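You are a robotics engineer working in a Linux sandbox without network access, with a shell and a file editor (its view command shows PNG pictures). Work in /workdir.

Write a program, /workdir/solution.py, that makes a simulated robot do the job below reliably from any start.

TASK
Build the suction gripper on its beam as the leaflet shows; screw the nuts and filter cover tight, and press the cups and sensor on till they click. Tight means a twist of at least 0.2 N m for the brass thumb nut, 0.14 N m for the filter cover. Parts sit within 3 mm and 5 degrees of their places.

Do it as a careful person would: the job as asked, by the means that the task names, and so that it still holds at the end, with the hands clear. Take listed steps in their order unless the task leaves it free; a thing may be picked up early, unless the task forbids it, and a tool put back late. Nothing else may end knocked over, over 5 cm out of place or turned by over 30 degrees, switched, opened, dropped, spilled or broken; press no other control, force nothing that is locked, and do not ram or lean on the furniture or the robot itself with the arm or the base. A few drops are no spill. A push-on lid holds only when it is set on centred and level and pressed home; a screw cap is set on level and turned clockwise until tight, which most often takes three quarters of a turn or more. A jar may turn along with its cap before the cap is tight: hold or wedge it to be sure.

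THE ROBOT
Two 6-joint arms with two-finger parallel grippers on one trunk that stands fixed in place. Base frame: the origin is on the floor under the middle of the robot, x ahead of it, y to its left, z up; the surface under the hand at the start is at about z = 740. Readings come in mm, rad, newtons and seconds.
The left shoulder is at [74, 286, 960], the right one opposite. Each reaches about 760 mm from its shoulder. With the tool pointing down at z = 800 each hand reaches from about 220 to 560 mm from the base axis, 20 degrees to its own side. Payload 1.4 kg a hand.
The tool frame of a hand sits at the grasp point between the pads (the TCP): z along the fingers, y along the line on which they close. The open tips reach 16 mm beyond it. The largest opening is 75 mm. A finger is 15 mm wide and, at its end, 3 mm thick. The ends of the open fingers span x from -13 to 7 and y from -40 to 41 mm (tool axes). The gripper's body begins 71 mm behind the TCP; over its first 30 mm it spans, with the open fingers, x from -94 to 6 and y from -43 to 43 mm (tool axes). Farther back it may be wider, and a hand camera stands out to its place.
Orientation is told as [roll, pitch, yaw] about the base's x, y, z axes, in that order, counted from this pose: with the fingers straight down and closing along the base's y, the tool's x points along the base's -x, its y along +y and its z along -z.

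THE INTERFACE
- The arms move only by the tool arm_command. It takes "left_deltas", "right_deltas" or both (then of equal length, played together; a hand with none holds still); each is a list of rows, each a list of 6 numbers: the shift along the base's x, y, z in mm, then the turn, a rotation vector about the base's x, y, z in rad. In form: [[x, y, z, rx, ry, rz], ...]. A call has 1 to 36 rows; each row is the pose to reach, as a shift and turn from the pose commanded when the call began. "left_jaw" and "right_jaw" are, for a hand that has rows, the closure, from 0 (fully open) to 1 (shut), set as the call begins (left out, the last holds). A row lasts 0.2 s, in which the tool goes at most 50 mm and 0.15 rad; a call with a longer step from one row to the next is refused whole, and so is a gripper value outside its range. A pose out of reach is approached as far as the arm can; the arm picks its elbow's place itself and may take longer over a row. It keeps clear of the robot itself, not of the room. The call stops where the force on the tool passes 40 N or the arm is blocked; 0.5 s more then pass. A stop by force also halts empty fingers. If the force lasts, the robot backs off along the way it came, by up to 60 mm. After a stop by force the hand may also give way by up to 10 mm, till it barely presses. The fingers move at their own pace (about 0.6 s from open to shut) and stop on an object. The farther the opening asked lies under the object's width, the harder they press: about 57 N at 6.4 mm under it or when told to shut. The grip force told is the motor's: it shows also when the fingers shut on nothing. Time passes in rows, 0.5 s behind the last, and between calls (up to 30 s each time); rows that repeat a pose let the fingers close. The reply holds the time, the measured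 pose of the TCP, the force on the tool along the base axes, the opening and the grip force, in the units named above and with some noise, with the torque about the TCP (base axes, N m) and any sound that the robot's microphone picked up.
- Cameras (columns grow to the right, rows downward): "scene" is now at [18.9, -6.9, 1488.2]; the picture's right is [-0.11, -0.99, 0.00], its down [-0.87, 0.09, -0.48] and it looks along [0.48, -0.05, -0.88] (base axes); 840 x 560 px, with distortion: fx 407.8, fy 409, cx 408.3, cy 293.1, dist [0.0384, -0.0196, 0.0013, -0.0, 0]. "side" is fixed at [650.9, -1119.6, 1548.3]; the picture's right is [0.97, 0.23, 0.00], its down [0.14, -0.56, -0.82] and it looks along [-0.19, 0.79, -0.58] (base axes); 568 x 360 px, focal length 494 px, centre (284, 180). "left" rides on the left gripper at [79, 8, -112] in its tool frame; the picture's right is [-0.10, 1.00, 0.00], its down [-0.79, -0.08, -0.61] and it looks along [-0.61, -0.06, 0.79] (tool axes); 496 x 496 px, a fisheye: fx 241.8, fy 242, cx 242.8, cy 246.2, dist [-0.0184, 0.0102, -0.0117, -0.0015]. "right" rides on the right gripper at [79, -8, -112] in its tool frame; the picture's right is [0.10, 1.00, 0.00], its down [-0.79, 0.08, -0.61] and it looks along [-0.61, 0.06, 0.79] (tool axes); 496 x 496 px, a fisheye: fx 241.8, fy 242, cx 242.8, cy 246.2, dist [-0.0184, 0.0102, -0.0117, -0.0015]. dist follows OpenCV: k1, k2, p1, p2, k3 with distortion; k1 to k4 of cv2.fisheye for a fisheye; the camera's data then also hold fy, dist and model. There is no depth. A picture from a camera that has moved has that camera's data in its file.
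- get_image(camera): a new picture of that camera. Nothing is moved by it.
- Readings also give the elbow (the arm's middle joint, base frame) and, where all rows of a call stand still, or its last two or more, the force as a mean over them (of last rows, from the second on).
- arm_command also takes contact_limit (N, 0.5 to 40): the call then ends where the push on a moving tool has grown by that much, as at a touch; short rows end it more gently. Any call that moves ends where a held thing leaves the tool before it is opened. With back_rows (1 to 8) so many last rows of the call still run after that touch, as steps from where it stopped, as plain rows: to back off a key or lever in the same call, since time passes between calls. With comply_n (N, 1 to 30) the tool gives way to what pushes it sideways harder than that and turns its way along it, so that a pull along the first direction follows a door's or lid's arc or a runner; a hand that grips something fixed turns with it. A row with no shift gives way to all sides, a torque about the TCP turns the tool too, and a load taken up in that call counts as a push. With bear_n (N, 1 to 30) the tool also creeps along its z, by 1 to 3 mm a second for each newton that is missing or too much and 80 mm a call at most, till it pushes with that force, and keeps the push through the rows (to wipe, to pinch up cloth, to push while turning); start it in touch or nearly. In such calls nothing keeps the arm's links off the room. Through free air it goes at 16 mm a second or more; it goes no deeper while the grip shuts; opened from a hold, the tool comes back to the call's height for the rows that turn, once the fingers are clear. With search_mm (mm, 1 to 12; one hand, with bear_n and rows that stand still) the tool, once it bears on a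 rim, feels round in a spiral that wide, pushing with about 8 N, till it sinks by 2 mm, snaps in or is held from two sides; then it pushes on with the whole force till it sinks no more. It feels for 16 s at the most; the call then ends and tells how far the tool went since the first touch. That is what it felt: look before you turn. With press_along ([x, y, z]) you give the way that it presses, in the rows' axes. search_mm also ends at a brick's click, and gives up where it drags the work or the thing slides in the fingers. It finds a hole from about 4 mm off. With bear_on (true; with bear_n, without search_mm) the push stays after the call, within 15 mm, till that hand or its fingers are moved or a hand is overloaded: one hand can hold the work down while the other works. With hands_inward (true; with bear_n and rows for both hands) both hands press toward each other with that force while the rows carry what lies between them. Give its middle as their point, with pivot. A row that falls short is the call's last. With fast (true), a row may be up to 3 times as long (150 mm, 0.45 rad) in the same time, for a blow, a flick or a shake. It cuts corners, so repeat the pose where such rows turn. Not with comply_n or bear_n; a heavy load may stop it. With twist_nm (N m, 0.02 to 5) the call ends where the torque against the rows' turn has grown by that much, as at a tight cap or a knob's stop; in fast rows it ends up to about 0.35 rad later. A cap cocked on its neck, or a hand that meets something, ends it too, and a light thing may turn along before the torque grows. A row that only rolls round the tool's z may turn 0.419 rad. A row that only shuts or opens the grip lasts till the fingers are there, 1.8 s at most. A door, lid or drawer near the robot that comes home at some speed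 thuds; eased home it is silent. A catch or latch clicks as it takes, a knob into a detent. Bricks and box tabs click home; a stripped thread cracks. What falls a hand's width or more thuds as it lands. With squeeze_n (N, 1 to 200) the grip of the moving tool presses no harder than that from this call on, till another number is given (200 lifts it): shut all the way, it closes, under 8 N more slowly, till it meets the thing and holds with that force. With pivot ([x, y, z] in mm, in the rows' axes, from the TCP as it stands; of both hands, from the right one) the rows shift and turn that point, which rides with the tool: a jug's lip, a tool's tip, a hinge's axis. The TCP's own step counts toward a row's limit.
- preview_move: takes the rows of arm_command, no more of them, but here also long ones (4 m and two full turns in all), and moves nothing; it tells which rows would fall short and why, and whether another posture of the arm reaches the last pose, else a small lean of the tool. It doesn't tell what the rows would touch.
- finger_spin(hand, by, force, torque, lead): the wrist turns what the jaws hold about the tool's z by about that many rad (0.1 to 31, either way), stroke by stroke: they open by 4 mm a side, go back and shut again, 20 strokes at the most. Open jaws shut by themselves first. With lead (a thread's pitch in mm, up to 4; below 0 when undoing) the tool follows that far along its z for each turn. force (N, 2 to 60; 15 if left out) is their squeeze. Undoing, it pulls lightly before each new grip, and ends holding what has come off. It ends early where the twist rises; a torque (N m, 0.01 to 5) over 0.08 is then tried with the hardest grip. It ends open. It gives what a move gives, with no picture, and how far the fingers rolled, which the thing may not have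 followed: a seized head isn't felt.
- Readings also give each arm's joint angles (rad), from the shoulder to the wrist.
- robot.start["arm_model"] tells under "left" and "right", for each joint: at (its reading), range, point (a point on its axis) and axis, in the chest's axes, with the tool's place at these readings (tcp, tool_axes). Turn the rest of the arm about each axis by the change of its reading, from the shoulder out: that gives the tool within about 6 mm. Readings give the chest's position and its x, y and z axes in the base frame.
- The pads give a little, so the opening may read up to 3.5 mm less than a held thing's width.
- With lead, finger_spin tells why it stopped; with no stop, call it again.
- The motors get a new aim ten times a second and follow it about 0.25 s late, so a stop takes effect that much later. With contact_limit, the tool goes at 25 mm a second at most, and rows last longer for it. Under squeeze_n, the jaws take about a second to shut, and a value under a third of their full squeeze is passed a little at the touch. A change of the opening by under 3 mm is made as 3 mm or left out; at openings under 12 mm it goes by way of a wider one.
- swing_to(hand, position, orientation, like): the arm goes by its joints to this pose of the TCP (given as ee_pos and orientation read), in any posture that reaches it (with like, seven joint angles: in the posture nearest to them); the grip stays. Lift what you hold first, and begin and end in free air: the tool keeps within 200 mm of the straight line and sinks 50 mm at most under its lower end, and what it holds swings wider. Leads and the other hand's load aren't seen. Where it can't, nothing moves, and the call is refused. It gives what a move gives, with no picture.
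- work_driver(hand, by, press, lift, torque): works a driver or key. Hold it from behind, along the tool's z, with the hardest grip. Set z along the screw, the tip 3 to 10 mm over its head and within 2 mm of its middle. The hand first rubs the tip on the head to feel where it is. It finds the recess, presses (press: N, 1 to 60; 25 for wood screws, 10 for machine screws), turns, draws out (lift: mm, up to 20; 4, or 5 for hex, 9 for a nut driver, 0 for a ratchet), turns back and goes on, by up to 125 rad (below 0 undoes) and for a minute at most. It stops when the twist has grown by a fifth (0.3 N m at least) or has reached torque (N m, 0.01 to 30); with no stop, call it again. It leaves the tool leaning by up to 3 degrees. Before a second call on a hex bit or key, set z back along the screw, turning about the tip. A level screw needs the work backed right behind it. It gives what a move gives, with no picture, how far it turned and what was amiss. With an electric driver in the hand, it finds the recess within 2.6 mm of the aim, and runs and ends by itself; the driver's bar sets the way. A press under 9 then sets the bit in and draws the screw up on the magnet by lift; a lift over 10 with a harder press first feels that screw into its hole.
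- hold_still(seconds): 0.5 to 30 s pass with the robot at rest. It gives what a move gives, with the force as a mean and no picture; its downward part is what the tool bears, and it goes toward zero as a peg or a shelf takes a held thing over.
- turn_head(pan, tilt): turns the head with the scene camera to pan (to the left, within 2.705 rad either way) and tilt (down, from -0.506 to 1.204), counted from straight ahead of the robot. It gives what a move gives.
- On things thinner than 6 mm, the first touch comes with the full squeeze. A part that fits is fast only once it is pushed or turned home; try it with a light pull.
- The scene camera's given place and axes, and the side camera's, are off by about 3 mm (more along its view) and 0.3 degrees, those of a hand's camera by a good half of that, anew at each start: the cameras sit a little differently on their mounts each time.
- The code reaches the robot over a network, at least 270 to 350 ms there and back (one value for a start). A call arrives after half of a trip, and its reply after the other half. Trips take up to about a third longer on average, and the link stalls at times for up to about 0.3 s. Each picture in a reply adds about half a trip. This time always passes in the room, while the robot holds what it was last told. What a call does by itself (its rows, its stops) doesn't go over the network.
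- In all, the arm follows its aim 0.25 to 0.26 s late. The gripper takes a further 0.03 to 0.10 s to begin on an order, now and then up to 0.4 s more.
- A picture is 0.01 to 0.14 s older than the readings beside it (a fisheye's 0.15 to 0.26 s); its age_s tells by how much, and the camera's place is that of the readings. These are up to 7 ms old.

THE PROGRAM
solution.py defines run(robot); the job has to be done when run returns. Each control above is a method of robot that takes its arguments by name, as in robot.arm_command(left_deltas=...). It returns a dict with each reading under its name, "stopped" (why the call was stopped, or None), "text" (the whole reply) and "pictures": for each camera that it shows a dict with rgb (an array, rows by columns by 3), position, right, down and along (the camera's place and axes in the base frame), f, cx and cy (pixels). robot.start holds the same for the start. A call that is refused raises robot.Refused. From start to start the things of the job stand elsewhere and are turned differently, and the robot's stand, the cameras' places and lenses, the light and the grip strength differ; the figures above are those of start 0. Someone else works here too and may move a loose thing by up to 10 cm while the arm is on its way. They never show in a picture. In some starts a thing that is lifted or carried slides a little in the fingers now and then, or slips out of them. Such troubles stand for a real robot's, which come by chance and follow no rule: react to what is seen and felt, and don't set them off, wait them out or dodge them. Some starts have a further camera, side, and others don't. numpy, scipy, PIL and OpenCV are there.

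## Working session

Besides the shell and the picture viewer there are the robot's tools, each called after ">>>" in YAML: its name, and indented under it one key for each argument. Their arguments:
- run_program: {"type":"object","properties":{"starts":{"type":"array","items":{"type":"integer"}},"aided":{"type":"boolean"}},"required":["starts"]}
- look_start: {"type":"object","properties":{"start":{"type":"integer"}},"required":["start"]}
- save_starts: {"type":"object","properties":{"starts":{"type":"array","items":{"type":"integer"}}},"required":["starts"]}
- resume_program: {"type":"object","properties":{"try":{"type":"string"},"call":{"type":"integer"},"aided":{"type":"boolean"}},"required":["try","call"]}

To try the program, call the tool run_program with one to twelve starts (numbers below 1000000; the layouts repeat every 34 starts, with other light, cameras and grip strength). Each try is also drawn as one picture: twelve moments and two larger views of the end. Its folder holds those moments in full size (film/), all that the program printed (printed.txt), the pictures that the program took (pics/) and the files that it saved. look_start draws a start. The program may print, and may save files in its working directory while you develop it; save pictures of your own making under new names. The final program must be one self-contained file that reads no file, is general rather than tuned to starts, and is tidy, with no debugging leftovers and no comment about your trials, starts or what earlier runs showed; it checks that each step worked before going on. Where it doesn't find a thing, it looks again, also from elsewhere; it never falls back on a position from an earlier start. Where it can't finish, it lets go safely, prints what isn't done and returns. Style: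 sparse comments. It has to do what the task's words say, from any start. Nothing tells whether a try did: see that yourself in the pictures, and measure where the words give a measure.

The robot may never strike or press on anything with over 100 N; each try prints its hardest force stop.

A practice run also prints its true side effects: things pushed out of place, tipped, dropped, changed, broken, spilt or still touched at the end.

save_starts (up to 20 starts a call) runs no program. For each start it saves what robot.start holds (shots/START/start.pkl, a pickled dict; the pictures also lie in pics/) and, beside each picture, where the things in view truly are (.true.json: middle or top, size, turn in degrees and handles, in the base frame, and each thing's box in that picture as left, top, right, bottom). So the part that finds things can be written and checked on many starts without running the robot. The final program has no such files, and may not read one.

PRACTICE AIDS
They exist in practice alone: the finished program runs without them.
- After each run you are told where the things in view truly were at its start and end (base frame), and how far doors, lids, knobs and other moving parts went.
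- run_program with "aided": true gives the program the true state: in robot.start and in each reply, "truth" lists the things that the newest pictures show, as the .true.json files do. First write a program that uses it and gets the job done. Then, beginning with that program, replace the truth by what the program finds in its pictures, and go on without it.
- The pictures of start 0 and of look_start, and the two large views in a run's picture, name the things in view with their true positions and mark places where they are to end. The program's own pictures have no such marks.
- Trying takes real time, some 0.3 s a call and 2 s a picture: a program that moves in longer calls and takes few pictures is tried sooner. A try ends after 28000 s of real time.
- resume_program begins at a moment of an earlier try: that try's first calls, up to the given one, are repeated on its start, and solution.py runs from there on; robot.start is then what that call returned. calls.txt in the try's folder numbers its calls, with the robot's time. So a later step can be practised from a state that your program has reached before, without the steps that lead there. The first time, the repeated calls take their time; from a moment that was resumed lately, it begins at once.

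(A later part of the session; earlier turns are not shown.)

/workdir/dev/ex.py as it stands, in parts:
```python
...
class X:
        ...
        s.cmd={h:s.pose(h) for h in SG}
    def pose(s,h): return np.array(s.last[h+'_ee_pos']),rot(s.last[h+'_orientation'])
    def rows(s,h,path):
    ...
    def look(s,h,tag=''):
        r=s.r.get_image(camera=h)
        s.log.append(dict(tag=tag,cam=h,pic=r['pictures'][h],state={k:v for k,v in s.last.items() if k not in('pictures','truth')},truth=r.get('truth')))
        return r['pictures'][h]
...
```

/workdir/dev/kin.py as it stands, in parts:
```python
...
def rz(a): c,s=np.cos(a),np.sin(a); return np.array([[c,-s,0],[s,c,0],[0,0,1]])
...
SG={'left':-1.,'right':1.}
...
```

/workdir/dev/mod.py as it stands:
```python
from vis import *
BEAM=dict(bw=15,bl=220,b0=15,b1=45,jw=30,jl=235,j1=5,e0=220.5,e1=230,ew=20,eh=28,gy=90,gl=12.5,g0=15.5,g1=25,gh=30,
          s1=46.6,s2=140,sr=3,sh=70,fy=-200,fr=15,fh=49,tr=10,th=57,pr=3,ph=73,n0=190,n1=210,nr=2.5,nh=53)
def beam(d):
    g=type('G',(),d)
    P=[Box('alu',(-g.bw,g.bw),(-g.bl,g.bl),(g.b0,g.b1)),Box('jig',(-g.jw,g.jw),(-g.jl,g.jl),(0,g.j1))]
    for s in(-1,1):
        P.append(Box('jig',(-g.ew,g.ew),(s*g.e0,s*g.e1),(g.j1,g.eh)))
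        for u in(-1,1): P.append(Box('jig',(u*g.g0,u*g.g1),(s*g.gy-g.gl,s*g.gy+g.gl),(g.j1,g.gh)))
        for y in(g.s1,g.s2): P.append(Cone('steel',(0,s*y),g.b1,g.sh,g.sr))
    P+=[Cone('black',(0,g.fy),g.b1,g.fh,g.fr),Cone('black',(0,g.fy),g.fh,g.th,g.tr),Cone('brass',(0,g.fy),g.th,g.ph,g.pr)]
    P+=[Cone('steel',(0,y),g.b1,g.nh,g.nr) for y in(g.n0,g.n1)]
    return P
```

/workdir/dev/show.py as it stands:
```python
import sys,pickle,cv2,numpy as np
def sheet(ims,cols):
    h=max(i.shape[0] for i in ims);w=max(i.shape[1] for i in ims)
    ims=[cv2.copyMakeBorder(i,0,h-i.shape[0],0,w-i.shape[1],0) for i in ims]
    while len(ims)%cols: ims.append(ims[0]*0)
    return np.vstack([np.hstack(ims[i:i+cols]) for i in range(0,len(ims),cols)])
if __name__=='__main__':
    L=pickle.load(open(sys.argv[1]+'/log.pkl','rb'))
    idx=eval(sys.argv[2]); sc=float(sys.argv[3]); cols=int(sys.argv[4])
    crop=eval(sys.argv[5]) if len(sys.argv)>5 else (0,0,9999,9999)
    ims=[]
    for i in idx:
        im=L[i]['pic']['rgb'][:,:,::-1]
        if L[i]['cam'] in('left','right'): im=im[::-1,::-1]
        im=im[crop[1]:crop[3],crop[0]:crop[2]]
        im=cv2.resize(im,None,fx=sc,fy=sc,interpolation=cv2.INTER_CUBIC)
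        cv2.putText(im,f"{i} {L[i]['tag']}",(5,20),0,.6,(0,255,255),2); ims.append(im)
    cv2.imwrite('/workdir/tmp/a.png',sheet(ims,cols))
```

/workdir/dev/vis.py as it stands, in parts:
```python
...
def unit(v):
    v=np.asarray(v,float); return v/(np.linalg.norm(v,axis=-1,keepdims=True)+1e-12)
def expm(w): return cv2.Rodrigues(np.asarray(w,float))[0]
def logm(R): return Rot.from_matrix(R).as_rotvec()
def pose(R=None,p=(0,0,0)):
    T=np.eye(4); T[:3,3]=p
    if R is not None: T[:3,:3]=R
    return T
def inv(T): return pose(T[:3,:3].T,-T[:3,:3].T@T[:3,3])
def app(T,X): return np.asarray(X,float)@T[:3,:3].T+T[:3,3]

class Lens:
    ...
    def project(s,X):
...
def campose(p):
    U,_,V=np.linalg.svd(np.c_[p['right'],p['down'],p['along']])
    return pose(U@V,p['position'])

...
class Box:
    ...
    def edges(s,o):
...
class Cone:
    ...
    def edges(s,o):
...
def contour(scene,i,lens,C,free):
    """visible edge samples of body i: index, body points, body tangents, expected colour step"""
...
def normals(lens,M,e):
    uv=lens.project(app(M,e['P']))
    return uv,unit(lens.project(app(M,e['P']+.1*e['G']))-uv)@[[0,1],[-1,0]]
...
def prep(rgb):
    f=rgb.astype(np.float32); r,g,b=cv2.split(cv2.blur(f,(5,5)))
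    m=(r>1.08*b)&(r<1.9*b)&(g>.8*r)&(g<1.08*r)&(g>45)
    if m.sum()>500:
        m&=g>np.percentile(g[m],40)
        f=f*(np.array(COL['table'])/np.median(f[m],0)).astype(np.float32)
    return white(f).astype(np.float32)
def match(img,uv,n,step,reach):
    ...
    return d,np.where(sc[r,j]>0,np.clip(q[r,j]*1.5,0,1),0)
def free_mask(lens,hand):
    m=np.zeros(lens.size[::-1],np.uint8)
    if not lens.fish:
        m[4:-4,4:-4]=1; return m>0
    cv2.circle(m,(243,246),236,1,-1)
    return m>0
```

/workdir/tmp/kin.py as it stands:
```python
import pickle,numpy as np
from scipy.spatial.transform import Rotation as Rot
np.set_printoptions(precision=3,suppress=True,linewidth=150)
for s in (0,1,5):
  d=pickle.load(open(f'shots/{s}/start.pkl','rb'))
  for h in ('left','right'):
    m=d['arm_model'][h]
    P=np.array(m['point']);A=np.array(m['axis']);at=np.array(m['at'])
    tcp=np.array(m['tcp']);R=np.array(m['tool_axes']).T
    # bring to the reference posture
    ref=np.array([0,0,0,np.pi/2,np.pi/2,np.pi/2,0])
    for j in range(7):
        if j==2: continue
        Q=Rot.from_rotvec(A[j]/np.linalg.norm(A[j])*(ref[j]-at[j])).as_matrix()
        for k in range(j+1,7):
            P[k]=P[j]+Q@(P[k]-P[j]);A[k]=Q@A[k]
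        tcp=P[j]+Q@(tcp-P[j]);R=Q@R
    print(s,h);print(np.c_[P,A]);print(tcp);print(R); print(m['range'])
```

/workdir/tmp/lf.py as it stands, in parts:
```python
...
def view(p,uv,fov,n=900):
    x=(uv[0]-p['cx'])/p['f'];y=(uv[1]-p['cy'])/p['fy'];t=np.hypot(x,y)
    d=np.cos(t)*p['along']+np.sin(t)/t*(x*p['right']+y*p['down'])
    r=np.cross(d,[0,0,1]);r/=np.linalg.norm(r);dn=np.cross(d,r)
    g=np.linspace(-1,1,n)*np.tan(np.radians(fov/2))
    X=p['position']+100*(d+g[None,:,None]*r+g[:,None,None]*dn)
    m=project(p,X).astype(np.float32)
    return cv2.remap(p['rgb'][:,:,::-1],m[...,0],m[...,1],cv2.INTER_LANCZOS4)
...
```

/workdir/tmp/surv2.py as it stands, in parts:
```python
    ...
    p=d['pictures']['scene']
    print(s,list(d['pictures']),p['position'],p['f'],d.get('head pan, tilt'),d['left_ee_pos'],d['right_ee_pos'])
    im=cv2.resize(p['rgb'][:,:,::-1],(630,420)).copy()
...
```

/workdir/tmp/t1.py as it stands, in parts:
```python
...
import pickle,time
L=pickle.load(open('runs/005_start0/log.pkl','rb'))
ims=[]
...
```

View /workdir/tmp/a.png

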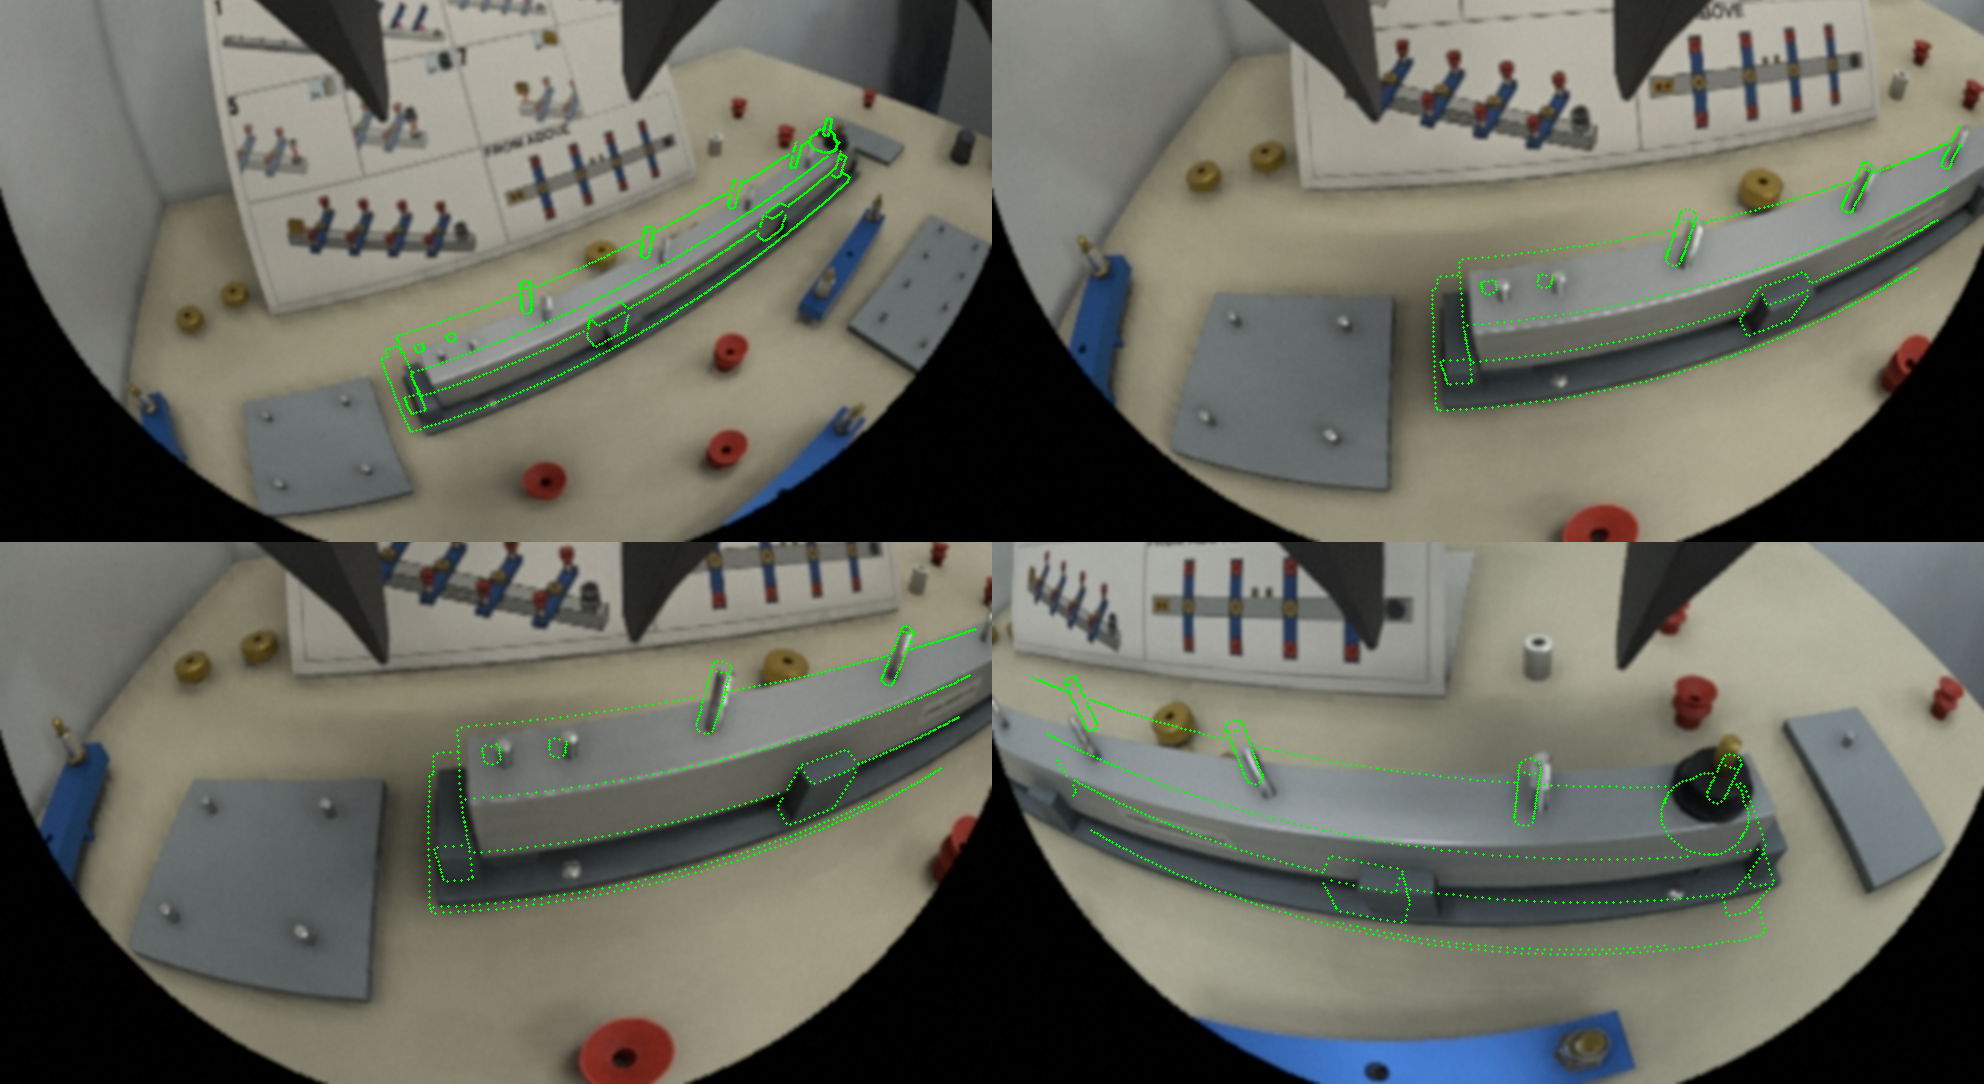

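```bash
cd /workdir; cat > tmp/t2.py <<'E'
import sys;sys.path.insert(0,'dev')
from mod import *
from show import sheet
import pickle,time
np.set_printoptions(precision=4,suppress=True)
L=pickle.load(open('runs/005_start0/log.pkl','rb'))
ims=[]
for i,y in ((1,37.5),(15,-37.5)):
    p=L[i]['pic'];lens=Lens(p);C=campose(p);h=L[i]['cam'];st=L[i]['state']
    T=pose(rot(st[h+'_orientation']),st[h+'_ee_pos'])
    M=inv(T)@C;print(M)
    X,Z=np.meshgrid(np.arange(30,-110,-.25),np.arange(-100,30,.25))
    uv=lens.project(app(inv(M),np.stack([X,X*0+y,Z],-1))).astype(np.float32)
    im=cv2.remap(p['rgb'][:,:,::-1],uv[...,0],uv[...,1],cv2.INTER_CUBIC)
    im=np.clip(255*(im/255.)**.5,0,255).astype(np.uint8)
    for x in range(20,-110,-10): cv2.line(im,((30-x)*4,0),((30-x)*4,520),(0,255,0) if x else (0,0,255),1); cv2.putText(im,str(x),((30-x)*4,12),0,.35,(0,0,255),1)
    for z in range(-90,30,10): cv2.line(im,(0,(z+100)*4),(560,(z+100)*4),(0,255,0) if z else (0,0,255),1); cv2.putText(im,str(z),(0,(z+100)*4),0,.35,(0,0,255),1)
    ims.append(im)
d=pickle.load(open('shots/4/start.pkl','rb'));p=d['pictures']['scene'];lens=Lens(p);C=campose(p)
T=pose(rot(d['right_orientation']),d['right_ee_pos'])
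X,Z=np.meshgrid(np.arange(130,-150,-.4),np.arange(-180,30,.4))
uv=lens.project(app(inv(C)@T,np.stack([X,X*0-38,Z],-1))).astype(np.float32)
im=cv2.remap(p['rgb'][:,:,::-1],uv[...,0],uv[...,1],cv2.INTER_CUBIC);ims.append(np.clip(255*(im/255.)**.5,0,255).astype(np.uint8))
cv2.imwrite('tmp/a.png',sheet(ims,3))
E
python3 tmp/t2.py
```

```text
[[   0.0974   -0.7854   -0.6113   78.0808]
 [   0.9952    0.0776    0.059    -8.2483]
 [   0.0011   -0.6142    0.7892 -112.5951]
 [   0.        0.        0.        1.    ]]
[[  -0.0978   -0.7846   -0.6122   78.4784]
 [   0.9952   -0.0775   -0.0597    7.3019]
 [  -0.0006   -0.6151    0.7884 -112.1173]
 [   0.        0.        0.        1.    ]]
```

View /workdir/tmp/a.png

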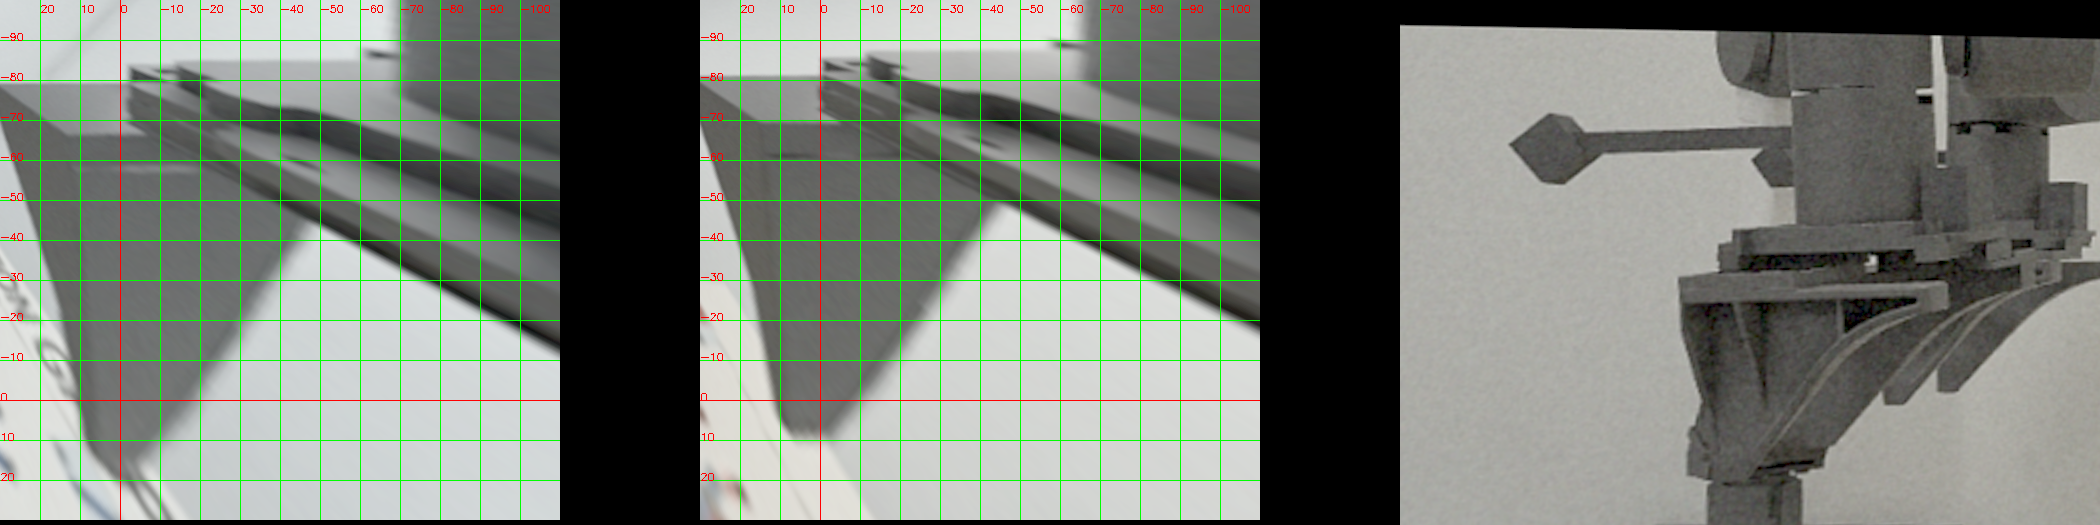

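```bash
cd /workdir; python3 - <<'E'
s=open('dev/vis.py').read()
s=s[:s.index('def free_mask')]
s+='''
FINGER=np.array([(9,3,18),(-5,3,18),(-5,-1,18),(9,-1,18),(14,-1,-70),(-62,-1,-70),(-62,14,-70),(14,14,-70)],float)
class View:
    def __init__(s,pic,state=None,hand=None):
        s.lens=Lens(pic); s.rgb=pic['rgb']; s.img=prep(s.rgb); s.C=campose(pic); s.hand=hand
        m=np.zeros(s.rgb.shape[:2],np.uint8)
        if hand is None: m[4:-4,4:-4]=1
        else:
            cv2.circle(m,(243,246),240,1,-1); m[:3]=m[-3:]=0; m[:,:3]=m[:,-3:]=0
            s.q=np.delete(state[hand+'_joint angles'],2); s.open=state[hand+'_opening']
            M=inv(MOUNT[hand]); t=np.linspace(0,1,6)[:,None,None,None]
            body=np.array([(x,y,z) for x in(8,-94) for y in(-46,46) for z in(-69,-100)],float)
            wrist=np.array([(x,y,z) for x in(-10,-70) for y in(-30,30) for z in(-90,-260)],float)
            for X in [(FINGER+[0,s.open/2,0])*[1,g,1] for g in(-1,1)]+[body,wrist]:
                uv=s.lens.project(app(M,(X[:,None]*t+X[None]*(1-t)).reshape(-1,3)))
                cv2.fillConvexPoly(m,cv2.convexHull(np.round(uv).astype(np.int32)),0)
            m=cv2.erode(m,np.ones((3,3),np.uint8))
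        s.free=m>0
def mount(g):
    a=unit([-.6117,.0594*g,.7888]); r=np.array([.0976*g,.9952,0]); r=unit(r-a*(a@r))
    return pose(np.c_[r,np.cross(a,r),a],[78.5,-7.8*g,-112.3])
MOUNT={h:mount(g) for h,g in SG.items()}
def twist(x,c):
    R=expm(x[3:6]); return pose(R,c+x[:3]-R@c)
def fit(view,scene,idx,move,sigma,reaches,C=None,x=None,px=.8):
    """move(x) shifts the bodies idx in the world; x has the prior deviation sigma (or information matrix)"""
    C=view.C if C is None else C; W=inv(C); lens=view.lens
    L=np.diag(1/np.asarray(sigma,float)**2) if np.ndim(sigma)==1 else sigma
    x=np.zeros(len(L)) if x is None else np.array(x,float); eps=1e-3/np.sqrt(np.diag(L))
    H=L*0; score=0; n_ok=0; e=None; last=None
    for reach in reaches:
        D=move(x)
        if e is None or np.abs(lens.project(app(W@D,e['P']))-last).max()>2.5:
            sc=[(p,D@T) if i in idx else (p,T) for i,(p,T) in enumerate(scene)]
            E=[contour(sc,i,lens,C,view.free) for i in idx]
            for i,a in zip(idx,E): a['P']=app(scene[i][1],a['P']); a['G']=a['G']@scene[i][1][:3,:3].T
            e={k:np.concatenate([a[k] for a in E]) for k in('P','G','step','w')}
            if len(e['P'])<8: return dict(x=x,H=L*0,score=0.,n=0,D=D,cost=0.)
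            last=lens.project(app(W@D,e['P']))
        uv,n=normals(lens,W@D,e)
        d,q=match(view.img,uv,n,e['step'],reach)
        J=np.stack([((lens.project(app(W@move(x+a),e['P']))-uv)*n).sum(1)/a.sum() for a in np.diag(eps)],1)
        dx=0*x; s=max(.3*reach,.5)
        for _ in range(4):
            r=d-J@dx; w=q*e['w']/(1+(r/s)**2)**2
            H=(J*w[:,None]).T@J/(px*max(1,s))**2/4
            dx=np.linalg.solve(H+L,(J*w[:,None]).T@d/(px*max(1,s))**2/4-L@x)
        x=x+dx; r=d-J@dx
        score=float((e['w']*q*np.exp(-.5*(r/.7)**2)).sum()/e['w'].sum()); n_ok=e['w'].sum()
    return dict(x=x,H=H,score=score,n=n_ok,D=move(x),cost=float(x@L@x),uv=uv+n*(J@dx)[:,None],res=r,q=q)
def overlay(view,scene,idx,C=None,k=2):
    C=view.C if C is None else C
    im=cv2.resize(np.clip(255*(view.rgb[:,:,::-1]/255.)**.8,0,255).astype(np.uint8),None,fx=k,fy=k,interpolation=cv2.INTER_CUBIC)
    for i in idx:
        e=contour(scene,i,view.lens,C,view.free)
        if not len(e['k']): continue
        uv,n=normals(view.lens,inv(C)@scene[i][1],e); d,q=match(view.img,uv,n,e['step'],2.5)
        for u,a,b in zip(uv,d,q): cv2.circle(im,tuple(np.round(k*(u+.5)-.5).astype(int)),1 if k>2 else 0,(0,255,0) if b>0 and abs(a)<.7 else (0,255,255) if b>0 else (0,0,255),-1)
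    return im[::-1,::-1].copy() if view.hand else im
'''
open('dev/vis.py','w').write(s)
E
cat > tmp/t3.py <<'E'
import sys;sys.path.insert(0,'dev')
from mod import *
from show import sheet
import pickle,time
np.set_printoptions(precision=2,suppress=True,linewidth=170)
L=pickle.load(open('runs/005_start0/log.pkl','rb'))
rng=np.random.default_rng(0)
TB=pose(None,(492,-20,740));sc=[(beam(BEAM),TB)]
out=[];ims=[]
for i in (0,3,4,5,6,7,8,14,17,18,19,20):
    v=View(L[i]['pic'],L[i]['state'],L[i]['cam']);c=v.C[:3,3]
    best=None;t=time.time()
    for k in range(25):
        r=fit(v,sc,[0],lambda x:twist(x,c),[10,10,10,.07,.07,.07],[16,12,8,6,4,3,2,2],x=np.r_[rng.normal(0,4,3),rng.normal(0,.04,3)]*(k>0))
        if best is None or r['score']>best['score']: best=r
    print(i,best['score'],best['x'][:3],np.degrees(best['x'][3:]),time.time()-t)
    v.C=inv(best['D'])@v.C;out.append(v)
    im=overlay(v,sc,[0]); im[cv2.resize(cv2.morphologyEx(v.free.astype(np.uint8),cv2.MORPH_GRADIENT,np.ones((2,2))),None,fx=2,fy=2)[::-1,::-1]>0]=(255,0,255);ims.append(im[300:])
pickle.dump(out,open('tmp/views0.pkl','wb'))
cv2.imwrite('tmp/a.png',sheet([ims[i] for i in (2,4,9,6)],2))
E
python3 tmp/t3.py
```

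```text
0 0.5523069464718307 [ 4.65 -4.41 -5.14] [-2.84 -3.68  4.44] 2.294732093811035
3 0.49577998596229195 [ 0.65 -6.85 -3.72] [-2.79 -2.03  4.25] 2.361746311187744
4 0.49728952354940553 [ 0.53 -7.09 -4.44] [-2.63 -2.19  4.67] 2.0462265014648438
5 0.5227459929530407 [-1.01 -5.57 -2.65] [-2.45 -2.42  4.29] 1.9918806552886963
6 0.49812194575089286 [-0.71 -4.62 -3.78] [-1.98 -2.57  4.93] 2.167147397994995
7 0.4285080576853457 [ 1.8  -6.89 -2.16] [-2.12 -1.74  4.74] 2.3346195220947266
8 0.3761818522628987 [ 1.01 -4.54 -3.09] [-3.16 -2.51  4.13] 2.2077481746673584
14 0.5370512007896697 [-1.8  -1.55 -6.95] [-1.45  1.21 -0.72] 2.1674301624298096
17 0.5584619163346048 [ 3.78  1.95 -4.01] [-1.71  1.72 -0.21] 1.5247383117675781
18 0.5262871239793018 [ 5.52  3.39 -5.06] [-2.3   1.43 -0.6 ] 1.4267404079437256
19 0.5095637382340241 [ 3.37  2.81 -0.75] [-0.84  2.11  0.05] 1.6907756328582764
20 0.52663082298074 [ 2.5  -3.18 -5.42] [-1.92  1.67 -0.11] 1.536529541015625
```

View /workdir/tmp/a.png

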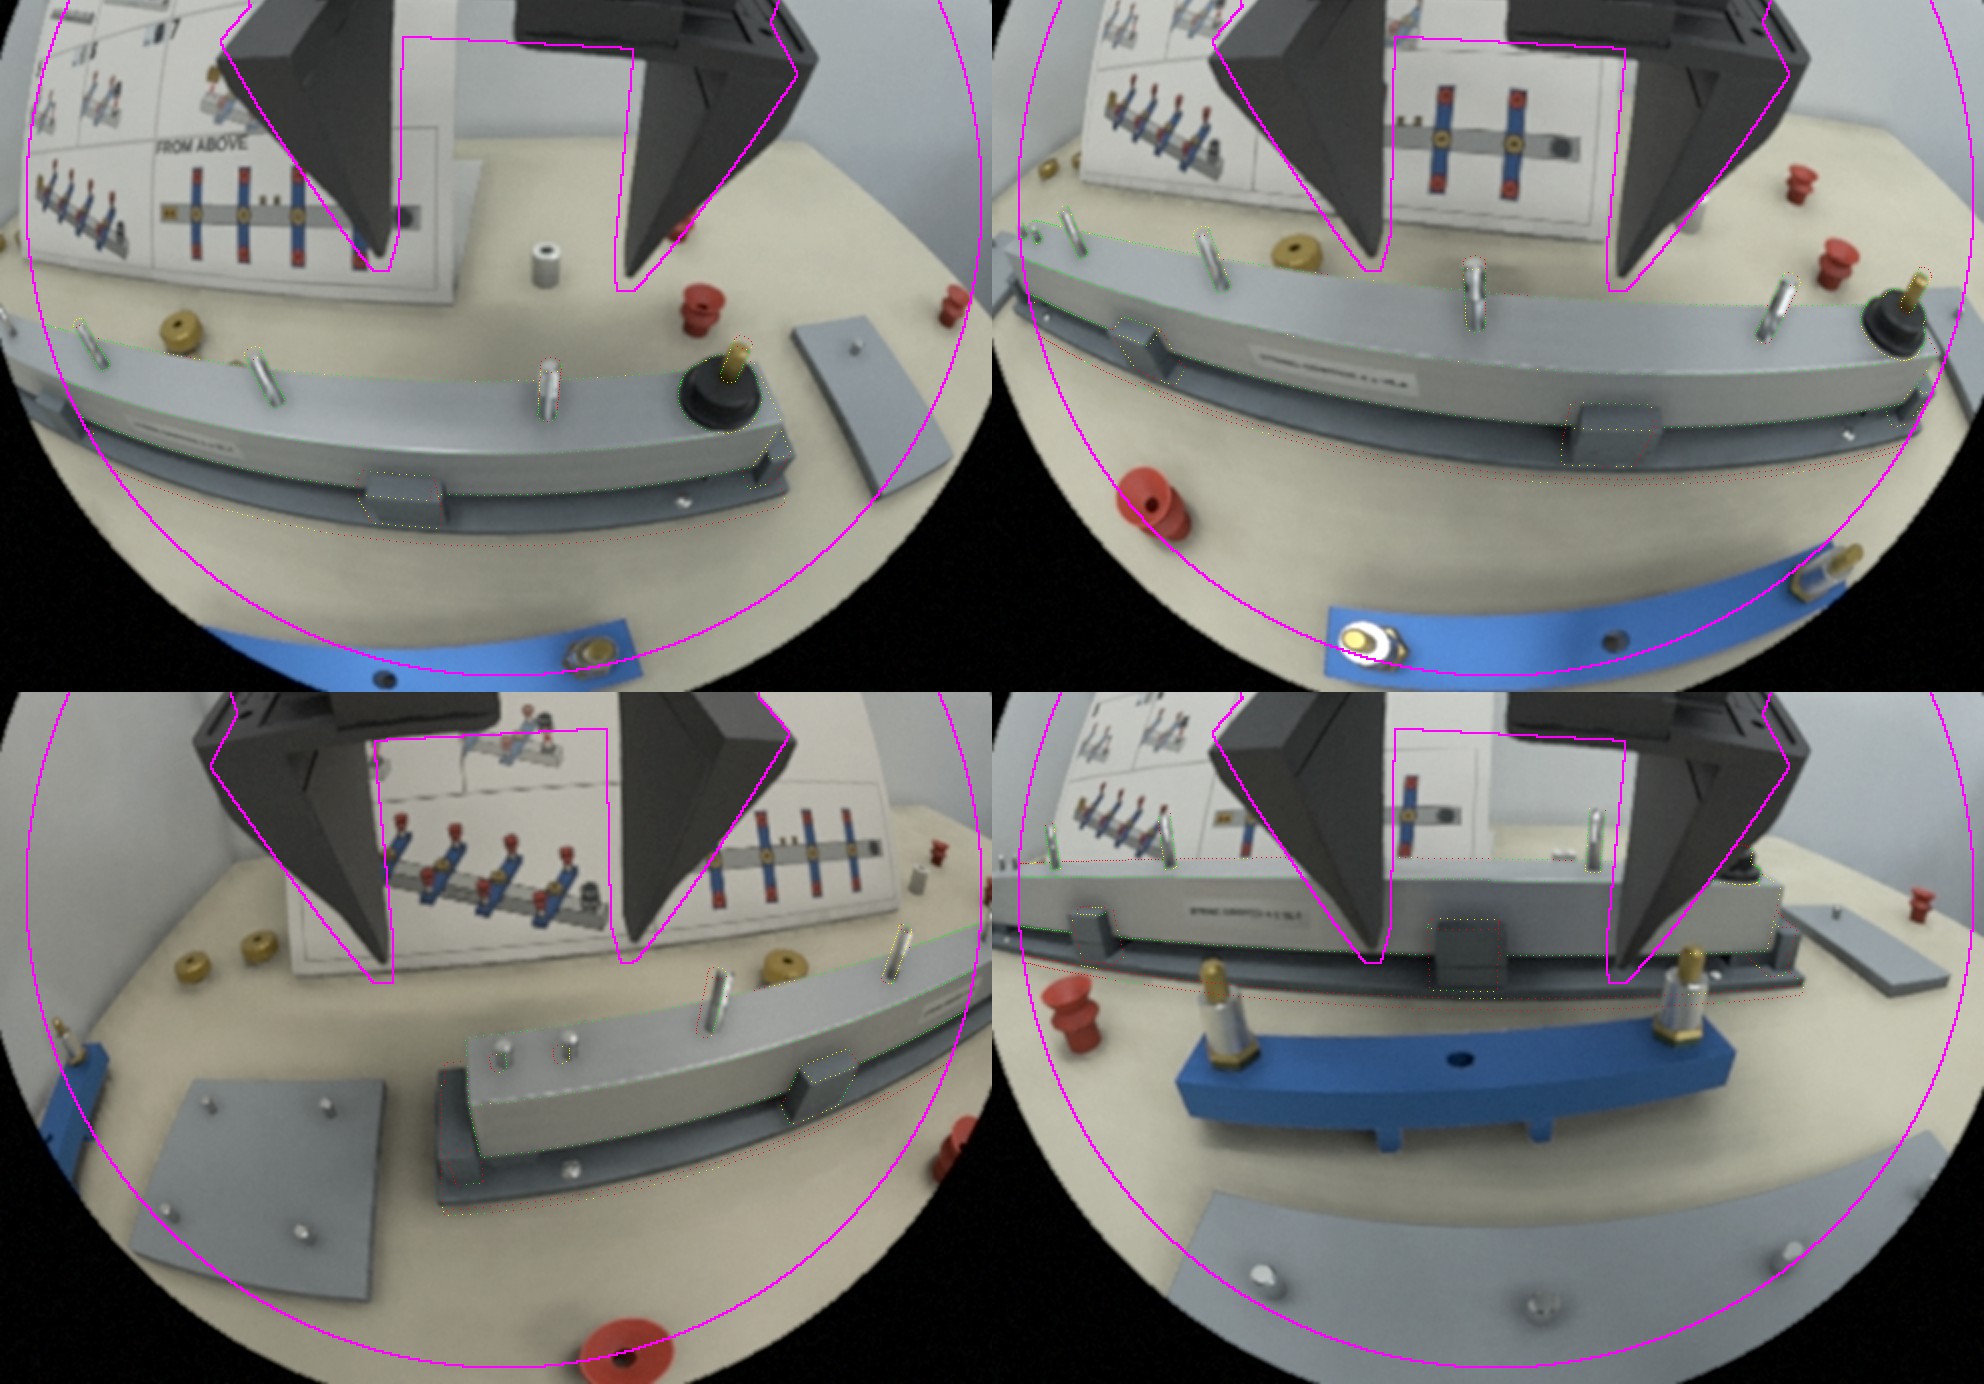

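```bash
cd /workdir; sed -i 's/cv2.circle(m,(243,246),240,1,-1)/cv2.circle(m,(247,247),250,1,-1)/; s/(-62,14,-70),(14,14,-70)/(-62,18,-70),(14,18,-70)/' dev/vis.py
cat > dev/mod.py <<'E'
from vis import *
DIM=dict(bw=15,bl=220,b0=15,b1=45,jw=27,jl=233,j1=4,e0=220.5,e1=230,ew=20,eh=25,gy=90,gl=12.5,g0=15.5,g1=24,gh=27,
          s1=46.6,s2=139,sr=3,sh=70,fy=-200,fr=15,fh=49,tr=10,th=57,pr=3,ph=73,n0=189,n1=209,nr=2.5,nh=53,
  aw=11,al=70,a0=7,a1=19,l0=15.5,l1=21.5,lw=11,ay=59,hr=7.5,hh=22,mr=6.3,mh=37,kr=3,kh=46.5,
  c0=6.5,cz0=8,c1=10,cz1=11.5,c2=7,cz2=15,c3=11,cz3=23,
  u0=7,uz=4,u1=12.3,uh=14,wr=7.7,wh=22,v0=15,vz=12,v1=14,vh=36,sx=17,sy=18,sz=20)
def beam(d):
    g=type('G',(),d)
    P=[Box('alu',(-g.bw,g.bw),(-g.bl,g.bl),(g.b0,g.b1)),Box('jig',(-g.jw,g.jw),(-g.jl,g.jl),(0,g.j1))]
    for s in(-1,1):
        P.append(Box('jig',(-g.ew,g.ew),(s*g.e0,s*g.e1),(g.j1,g.eh)))
        for u in(-1,1): P.append(Box('jig',(u*g.g0,u*g.g1),(s*g.gy-g.gl,s*g.gy+g.gl),(g.j1,g.gh)))
        for y in(g.s1,g.s2): P.append(Cone('steel',(0,s*y),g.b1,g.sh,g.sr))
    P+=[Cone('black',(0,g.fy),g.b1,g.fh,g.fr),Cone('black',(0,g.fy),g.fh,g.th,g.tr),Cone('brass',(0,g.fy),g.th,g.ph-1.5,g.pr),Cone('brass',(0,g.fy),g.ph-1.5,g.ph,g.pr,g.pr-1.3)]
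    P+=[Cone('steel',(0,y),g.b1,g.nh,g.nr) for y in(g.n0,g.n1)]
    return P
def arm(d):
    g=type('G',(),d)
    P=[Box('blue',(-g.aw,g.aw),(-g.al,g.al),(g.a0,g.a1))]
    for s in(-1,1):
        c=(0,s*g.ay)
        P+=[Box('blue',(-g.lw,g.lw),(s*g.l0,s*g.l1),(0,g.a0)),Cone('brass',c,g.a1,g.hh,g.hr),Cone('steel',c,g.hh,g.mh,g.mr),Cone('brass',c,g.mh,g.kh-1.5,g.kr),Cone('brass',c,g.kh-1.5,g.kh,g.kr,g.kr-1.3)]
    return P
def lathe(mat,prof): return [Cone(mat,(0,0),a[0],b[0],a[1],b[1]) for a,b in zip(prof,prof[1:]) if b[0]>a[0]]
def cup(d):
    g=type('G',(),d); return lathe('red',[(0,g.c0),(g.cz0,g.c0),(g.cz1,g.c1),(g.cz2,g.c2),(g.cz3,g.c3)])
def nut(d):
    g=type('G',(),d); return lathe('brass',[(0,g.u0),(g.uz,g.u0),(g.uz,g.u1),(g.uh,g.u1)])
def filt(d):
    g=type('G',(),d); return lathe('white',[(0,g.wr),(g.wh,g.wr)])
def cover(d):
    g=type('G',(),d); return lathe('cover',[(0,g.v0),(g.vz,g.v0),(g.vz,g.v1),(g.vh,g.v1)])
def sensor(d):
    g=type('G',(),d); return [Box('yellow',(-g.sx,g.sx),(-g.sy,g.sy),(0,g.sz))]
E
cat > dev/ba.py <<'E'
from mod import *
from show import sheet
import pickle,time,json
np.set_printoptions(precision=2,suppress=True,linewidth=170)
KIND={'arm':arm,'cup':cup,'nut':nut,'element':filt}
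def bundle(views,objs,D,reaches,skip=lambda vi,oi:False,sd=3.,fixed=()):
    """objs: [builder,x(4: x,y,z,yaw),sigma(4)]"""
    keys=[k for k in D if k not in fixed];nd=len(keys);no=len(objs);N=nd+4*no+6*len(views)
    D0=dict(D);X0=[np.array(o[1],float) for o in objs];C0=[v.C.copy() for v in views]
    T=lambda x:pose(rz(x[3]),x[:3])
    for reach in reaches:
        H=np.zeros((N,N));b=np.zeros(N);tot=ok=0
        prims={f:f(D) for f in set(o[0] for o in objs)}
        pert={f:{k:f({**D,k:D[k]+1e-4}) for k in keys if 'g.'+k in SRC[f]} for f in prims}
        sc=[(prims[o[0]],T(o[1])) for o in objs]
        for vi,v in enumerate(views):
            W=inv(v.C);c=v.C[:3,3]
            for oi,o in enumerate(objs):
                if skip(vi,oi): continue
                Xc=app(W,o[1][:3])
                if o[0] is not beam and (Xc[2]<.4*np.linalg.norm(Xc) or np.linalg.norm(Xc)>(330 if v.hand else 1200)): continue
                e=contour(sc,oi,v.lens,v.C,v.free)
                if len(e['k'])<10: continue
                M=W@sc[oi][1];uv,n=normals(v.lens,M,e);d,q=match(v.img,uv,n,e['step'],reach)
                f=lambda M,P:((v.lens.project(app(M,P))-uv)*n).sum(1)
                cols=[];J=[]
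                for k,p in pert[o[0]].items():
                    P=edges(p,sc[oi][1],c)[0]
                    if len(P)==len(edges(sc[oi][0],sc[oi][1],c)[0]): cols.append(keys.index(k));J.append(f(M,P[e['k']])/1e-4)
                for j in range(4): cols.append(nd+4*oi+j);J.append(f(W@T(o[1]+np.eye(4)[j]*1e-5),e['P'])/1e-5)
                for j in range(6): cols.append(nd+4*no+6*vi+j);J.append(f(inv(twist(np.eye(6)[j]*1e-5,c)@v.C)@sc[oi][1],e['P'])/1e-5)
                J=np.array(J).T;s=max(.35*reach,.6);w=q*e['w']/(1+(d/s)**2)/s**2/4
                H[np.ix_(cols,cols)]+=(J*w[:,None]).T@J;b[cols]+=(J*w[:,None]).T@d
                tot+=len(d);ok+=((abs(d)<.7)&(q>0)).sum()
        sg=np.r_[np.full(nd,sd),np.concatenate([o[2] for o in objs]),np.concatenate([[8,8,8,.03,.03,.03] if v.hand else [3,3,3,.005,.005,.005] for v in views])]
        cur=np.r_[[D[k]-D0[k] for k in keys],np.concatenate([o[1]-x for o,x in zip(objs,X0)]),np.concatenate([np.r_[v.C[:3,3]-c[:3,3],logm(v.C[:3,:3]@c[:3,:3].T)] for v,c in zip(views,C0)])]
        H+=np.diag(1/sg**2);dx=np.linalg.solve(H,b-cur/sg**2)
        for i,k in enumerate(keys): D[k]+=dx[i]
        for i,o in enumerate(objs): o[1]=o[1]+dx[nd+4*i:nd+4*i+4]
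        for i,v in enumerate(views): v.C=twist(dx[nd+4*no+6*i:][:6],v.C[:3,3])@v.C
        print(reach,round(ok/tot,3),end='; ')
    S=np.sqrt(np.diag(np.linalg.inv(H)))
    print();print(' '.join(f'{k}={D[k]:.2f}({S[i]:.2f})' for i,k in enumerate(keys)))
    return [(o[0](D),T(o[1])) for o in objs]
import inspect
SRC={f:inspect.getsource(f) for f in(beam,arm,cup,nut,filt,cover,sensor)}
if __name__=='__main__':
    views=pickle.load(open('/workdir/tmp/views0.pkl','rb'))
    L=pickle.load(open('/workdir/runs/005_start0/log.pkl','rb'))
    idx=(0,3,4,5,6,7,8,14,17,18,19,20)
    vs=[]
    for i,v in zip(idx,views):
        a=View(L[i]['pic'],L[i]['state'],L[i]['cam']);a.C=v.C;vs.append(a)
    vs.append(View(L[22]['pic']))
    objs=[[beam,np.array([492,-20,740,0.]),[5,5,.01,.01]]]
    for t in json.load(open('/workdir/shots/0/pics/000_scene.true.json'))['things']:
        if t['centre'][:2]==[293,-297]: continue
        objs.append([KIND[t['name'].split()[-1]],np.r_[t['centre'][:2],740,np.radians(t['yaw'])],[.4,.4,.01,.03]])
    D={k:v+.013 for k,v in DIM.items()}
    sc=bundle(vs,objs,D,[8,8,6,6,5,5,4,4,3,3,2,2,2,2])
    print(objs[0][1])
    pickle.dump((D,objs,[v.C for v in vs]),open('/workdir/tmp/ba0.pkl','wb'))
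    cv2.imwrite('/workdir/tmp/a.png',sheet([overlay(vs[i],sc,range(len(sc)),k=3)[650:1400,a:a+1000] for i,a in ((2,400),(6,50),(9,300),(11,300))],2))
E
cd dev; time python3 ba.py
```

```text
8 0.438; 8 0.709; 6 0.739; 6 0.766; 5 0.778; 5 0.784; 4 0.792; 4 0.797; 3 0.797; 3 0.8; 2 0.804; 2 0.807; 2 0.806; 2 0.806; 
bw=14.95(0.04) bl=219.39(0.23) b0=13.29(0.16) b1=42.41(0.14) jw=25.97(0.10) jl=235.55(0.26) j1=4.54(0.11) e0=220.94(0.33) e1=231.78(0.29) ew=19.82(0.19) eh=22.68(0.27) gy=92.50(0.17) gl=12.03(0.14) g0=15.15(0.20) g1=25.26(0.16) gh=26.90(0.24) s1=45.26(0.11) s2=138.31(0.16) sr=1.74(0.05) sh=67.22(0.30) fy=-198.70(0.20) fr=14.31(0.11) fh=46.79(0.41) tr=11.00(0.29) th=53.04(0.39) pr=3.36(0.11) ph=67.97(0.26) n0=188.19(0.26) n1=208.42(0.29) nr=1.42(0.13) nh=50.29(0.46) aw=10.93(0.06) al=69.58(0.14) a0=8.87(0.41) a1=20.23(0.25) l0=16.40(0.58) l1=20.92(0.63) lw=10.77(0.39) ay=56.05(0.10) hr=6.61(0.10) hh=25.83(0.37) mr=5.39(0.09) mh=37.74(0.33) kr=2.82(0.07) kh=46.73(0.30) c0=7.18(0.18) cz0=7.63(2.75) c1=10.58(0.14) cz1=11.20(0.32) c2=8.88(0.58) cz2=15.93(0.56) c3=11.16(0.11) cz3=21.43(0.26) u0=7.01(3.00) uz=0.18(0.49) u1=12.65(0.10) uh=12.88(0.27) wr=7.89(0.15) wh=21.20(0.39) v0=15.01(3.00) vz=12.01(3.00) v1=14.01(3.00) vh=36.01(3.00) sx=17.01(3.00) sy=18.01(3.00) sz=20.01(3.00)
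[493.28 -22.14 740.    -0.  ]
real	0m34.489s
user	0m53.221s
sys	0m0.164s
```

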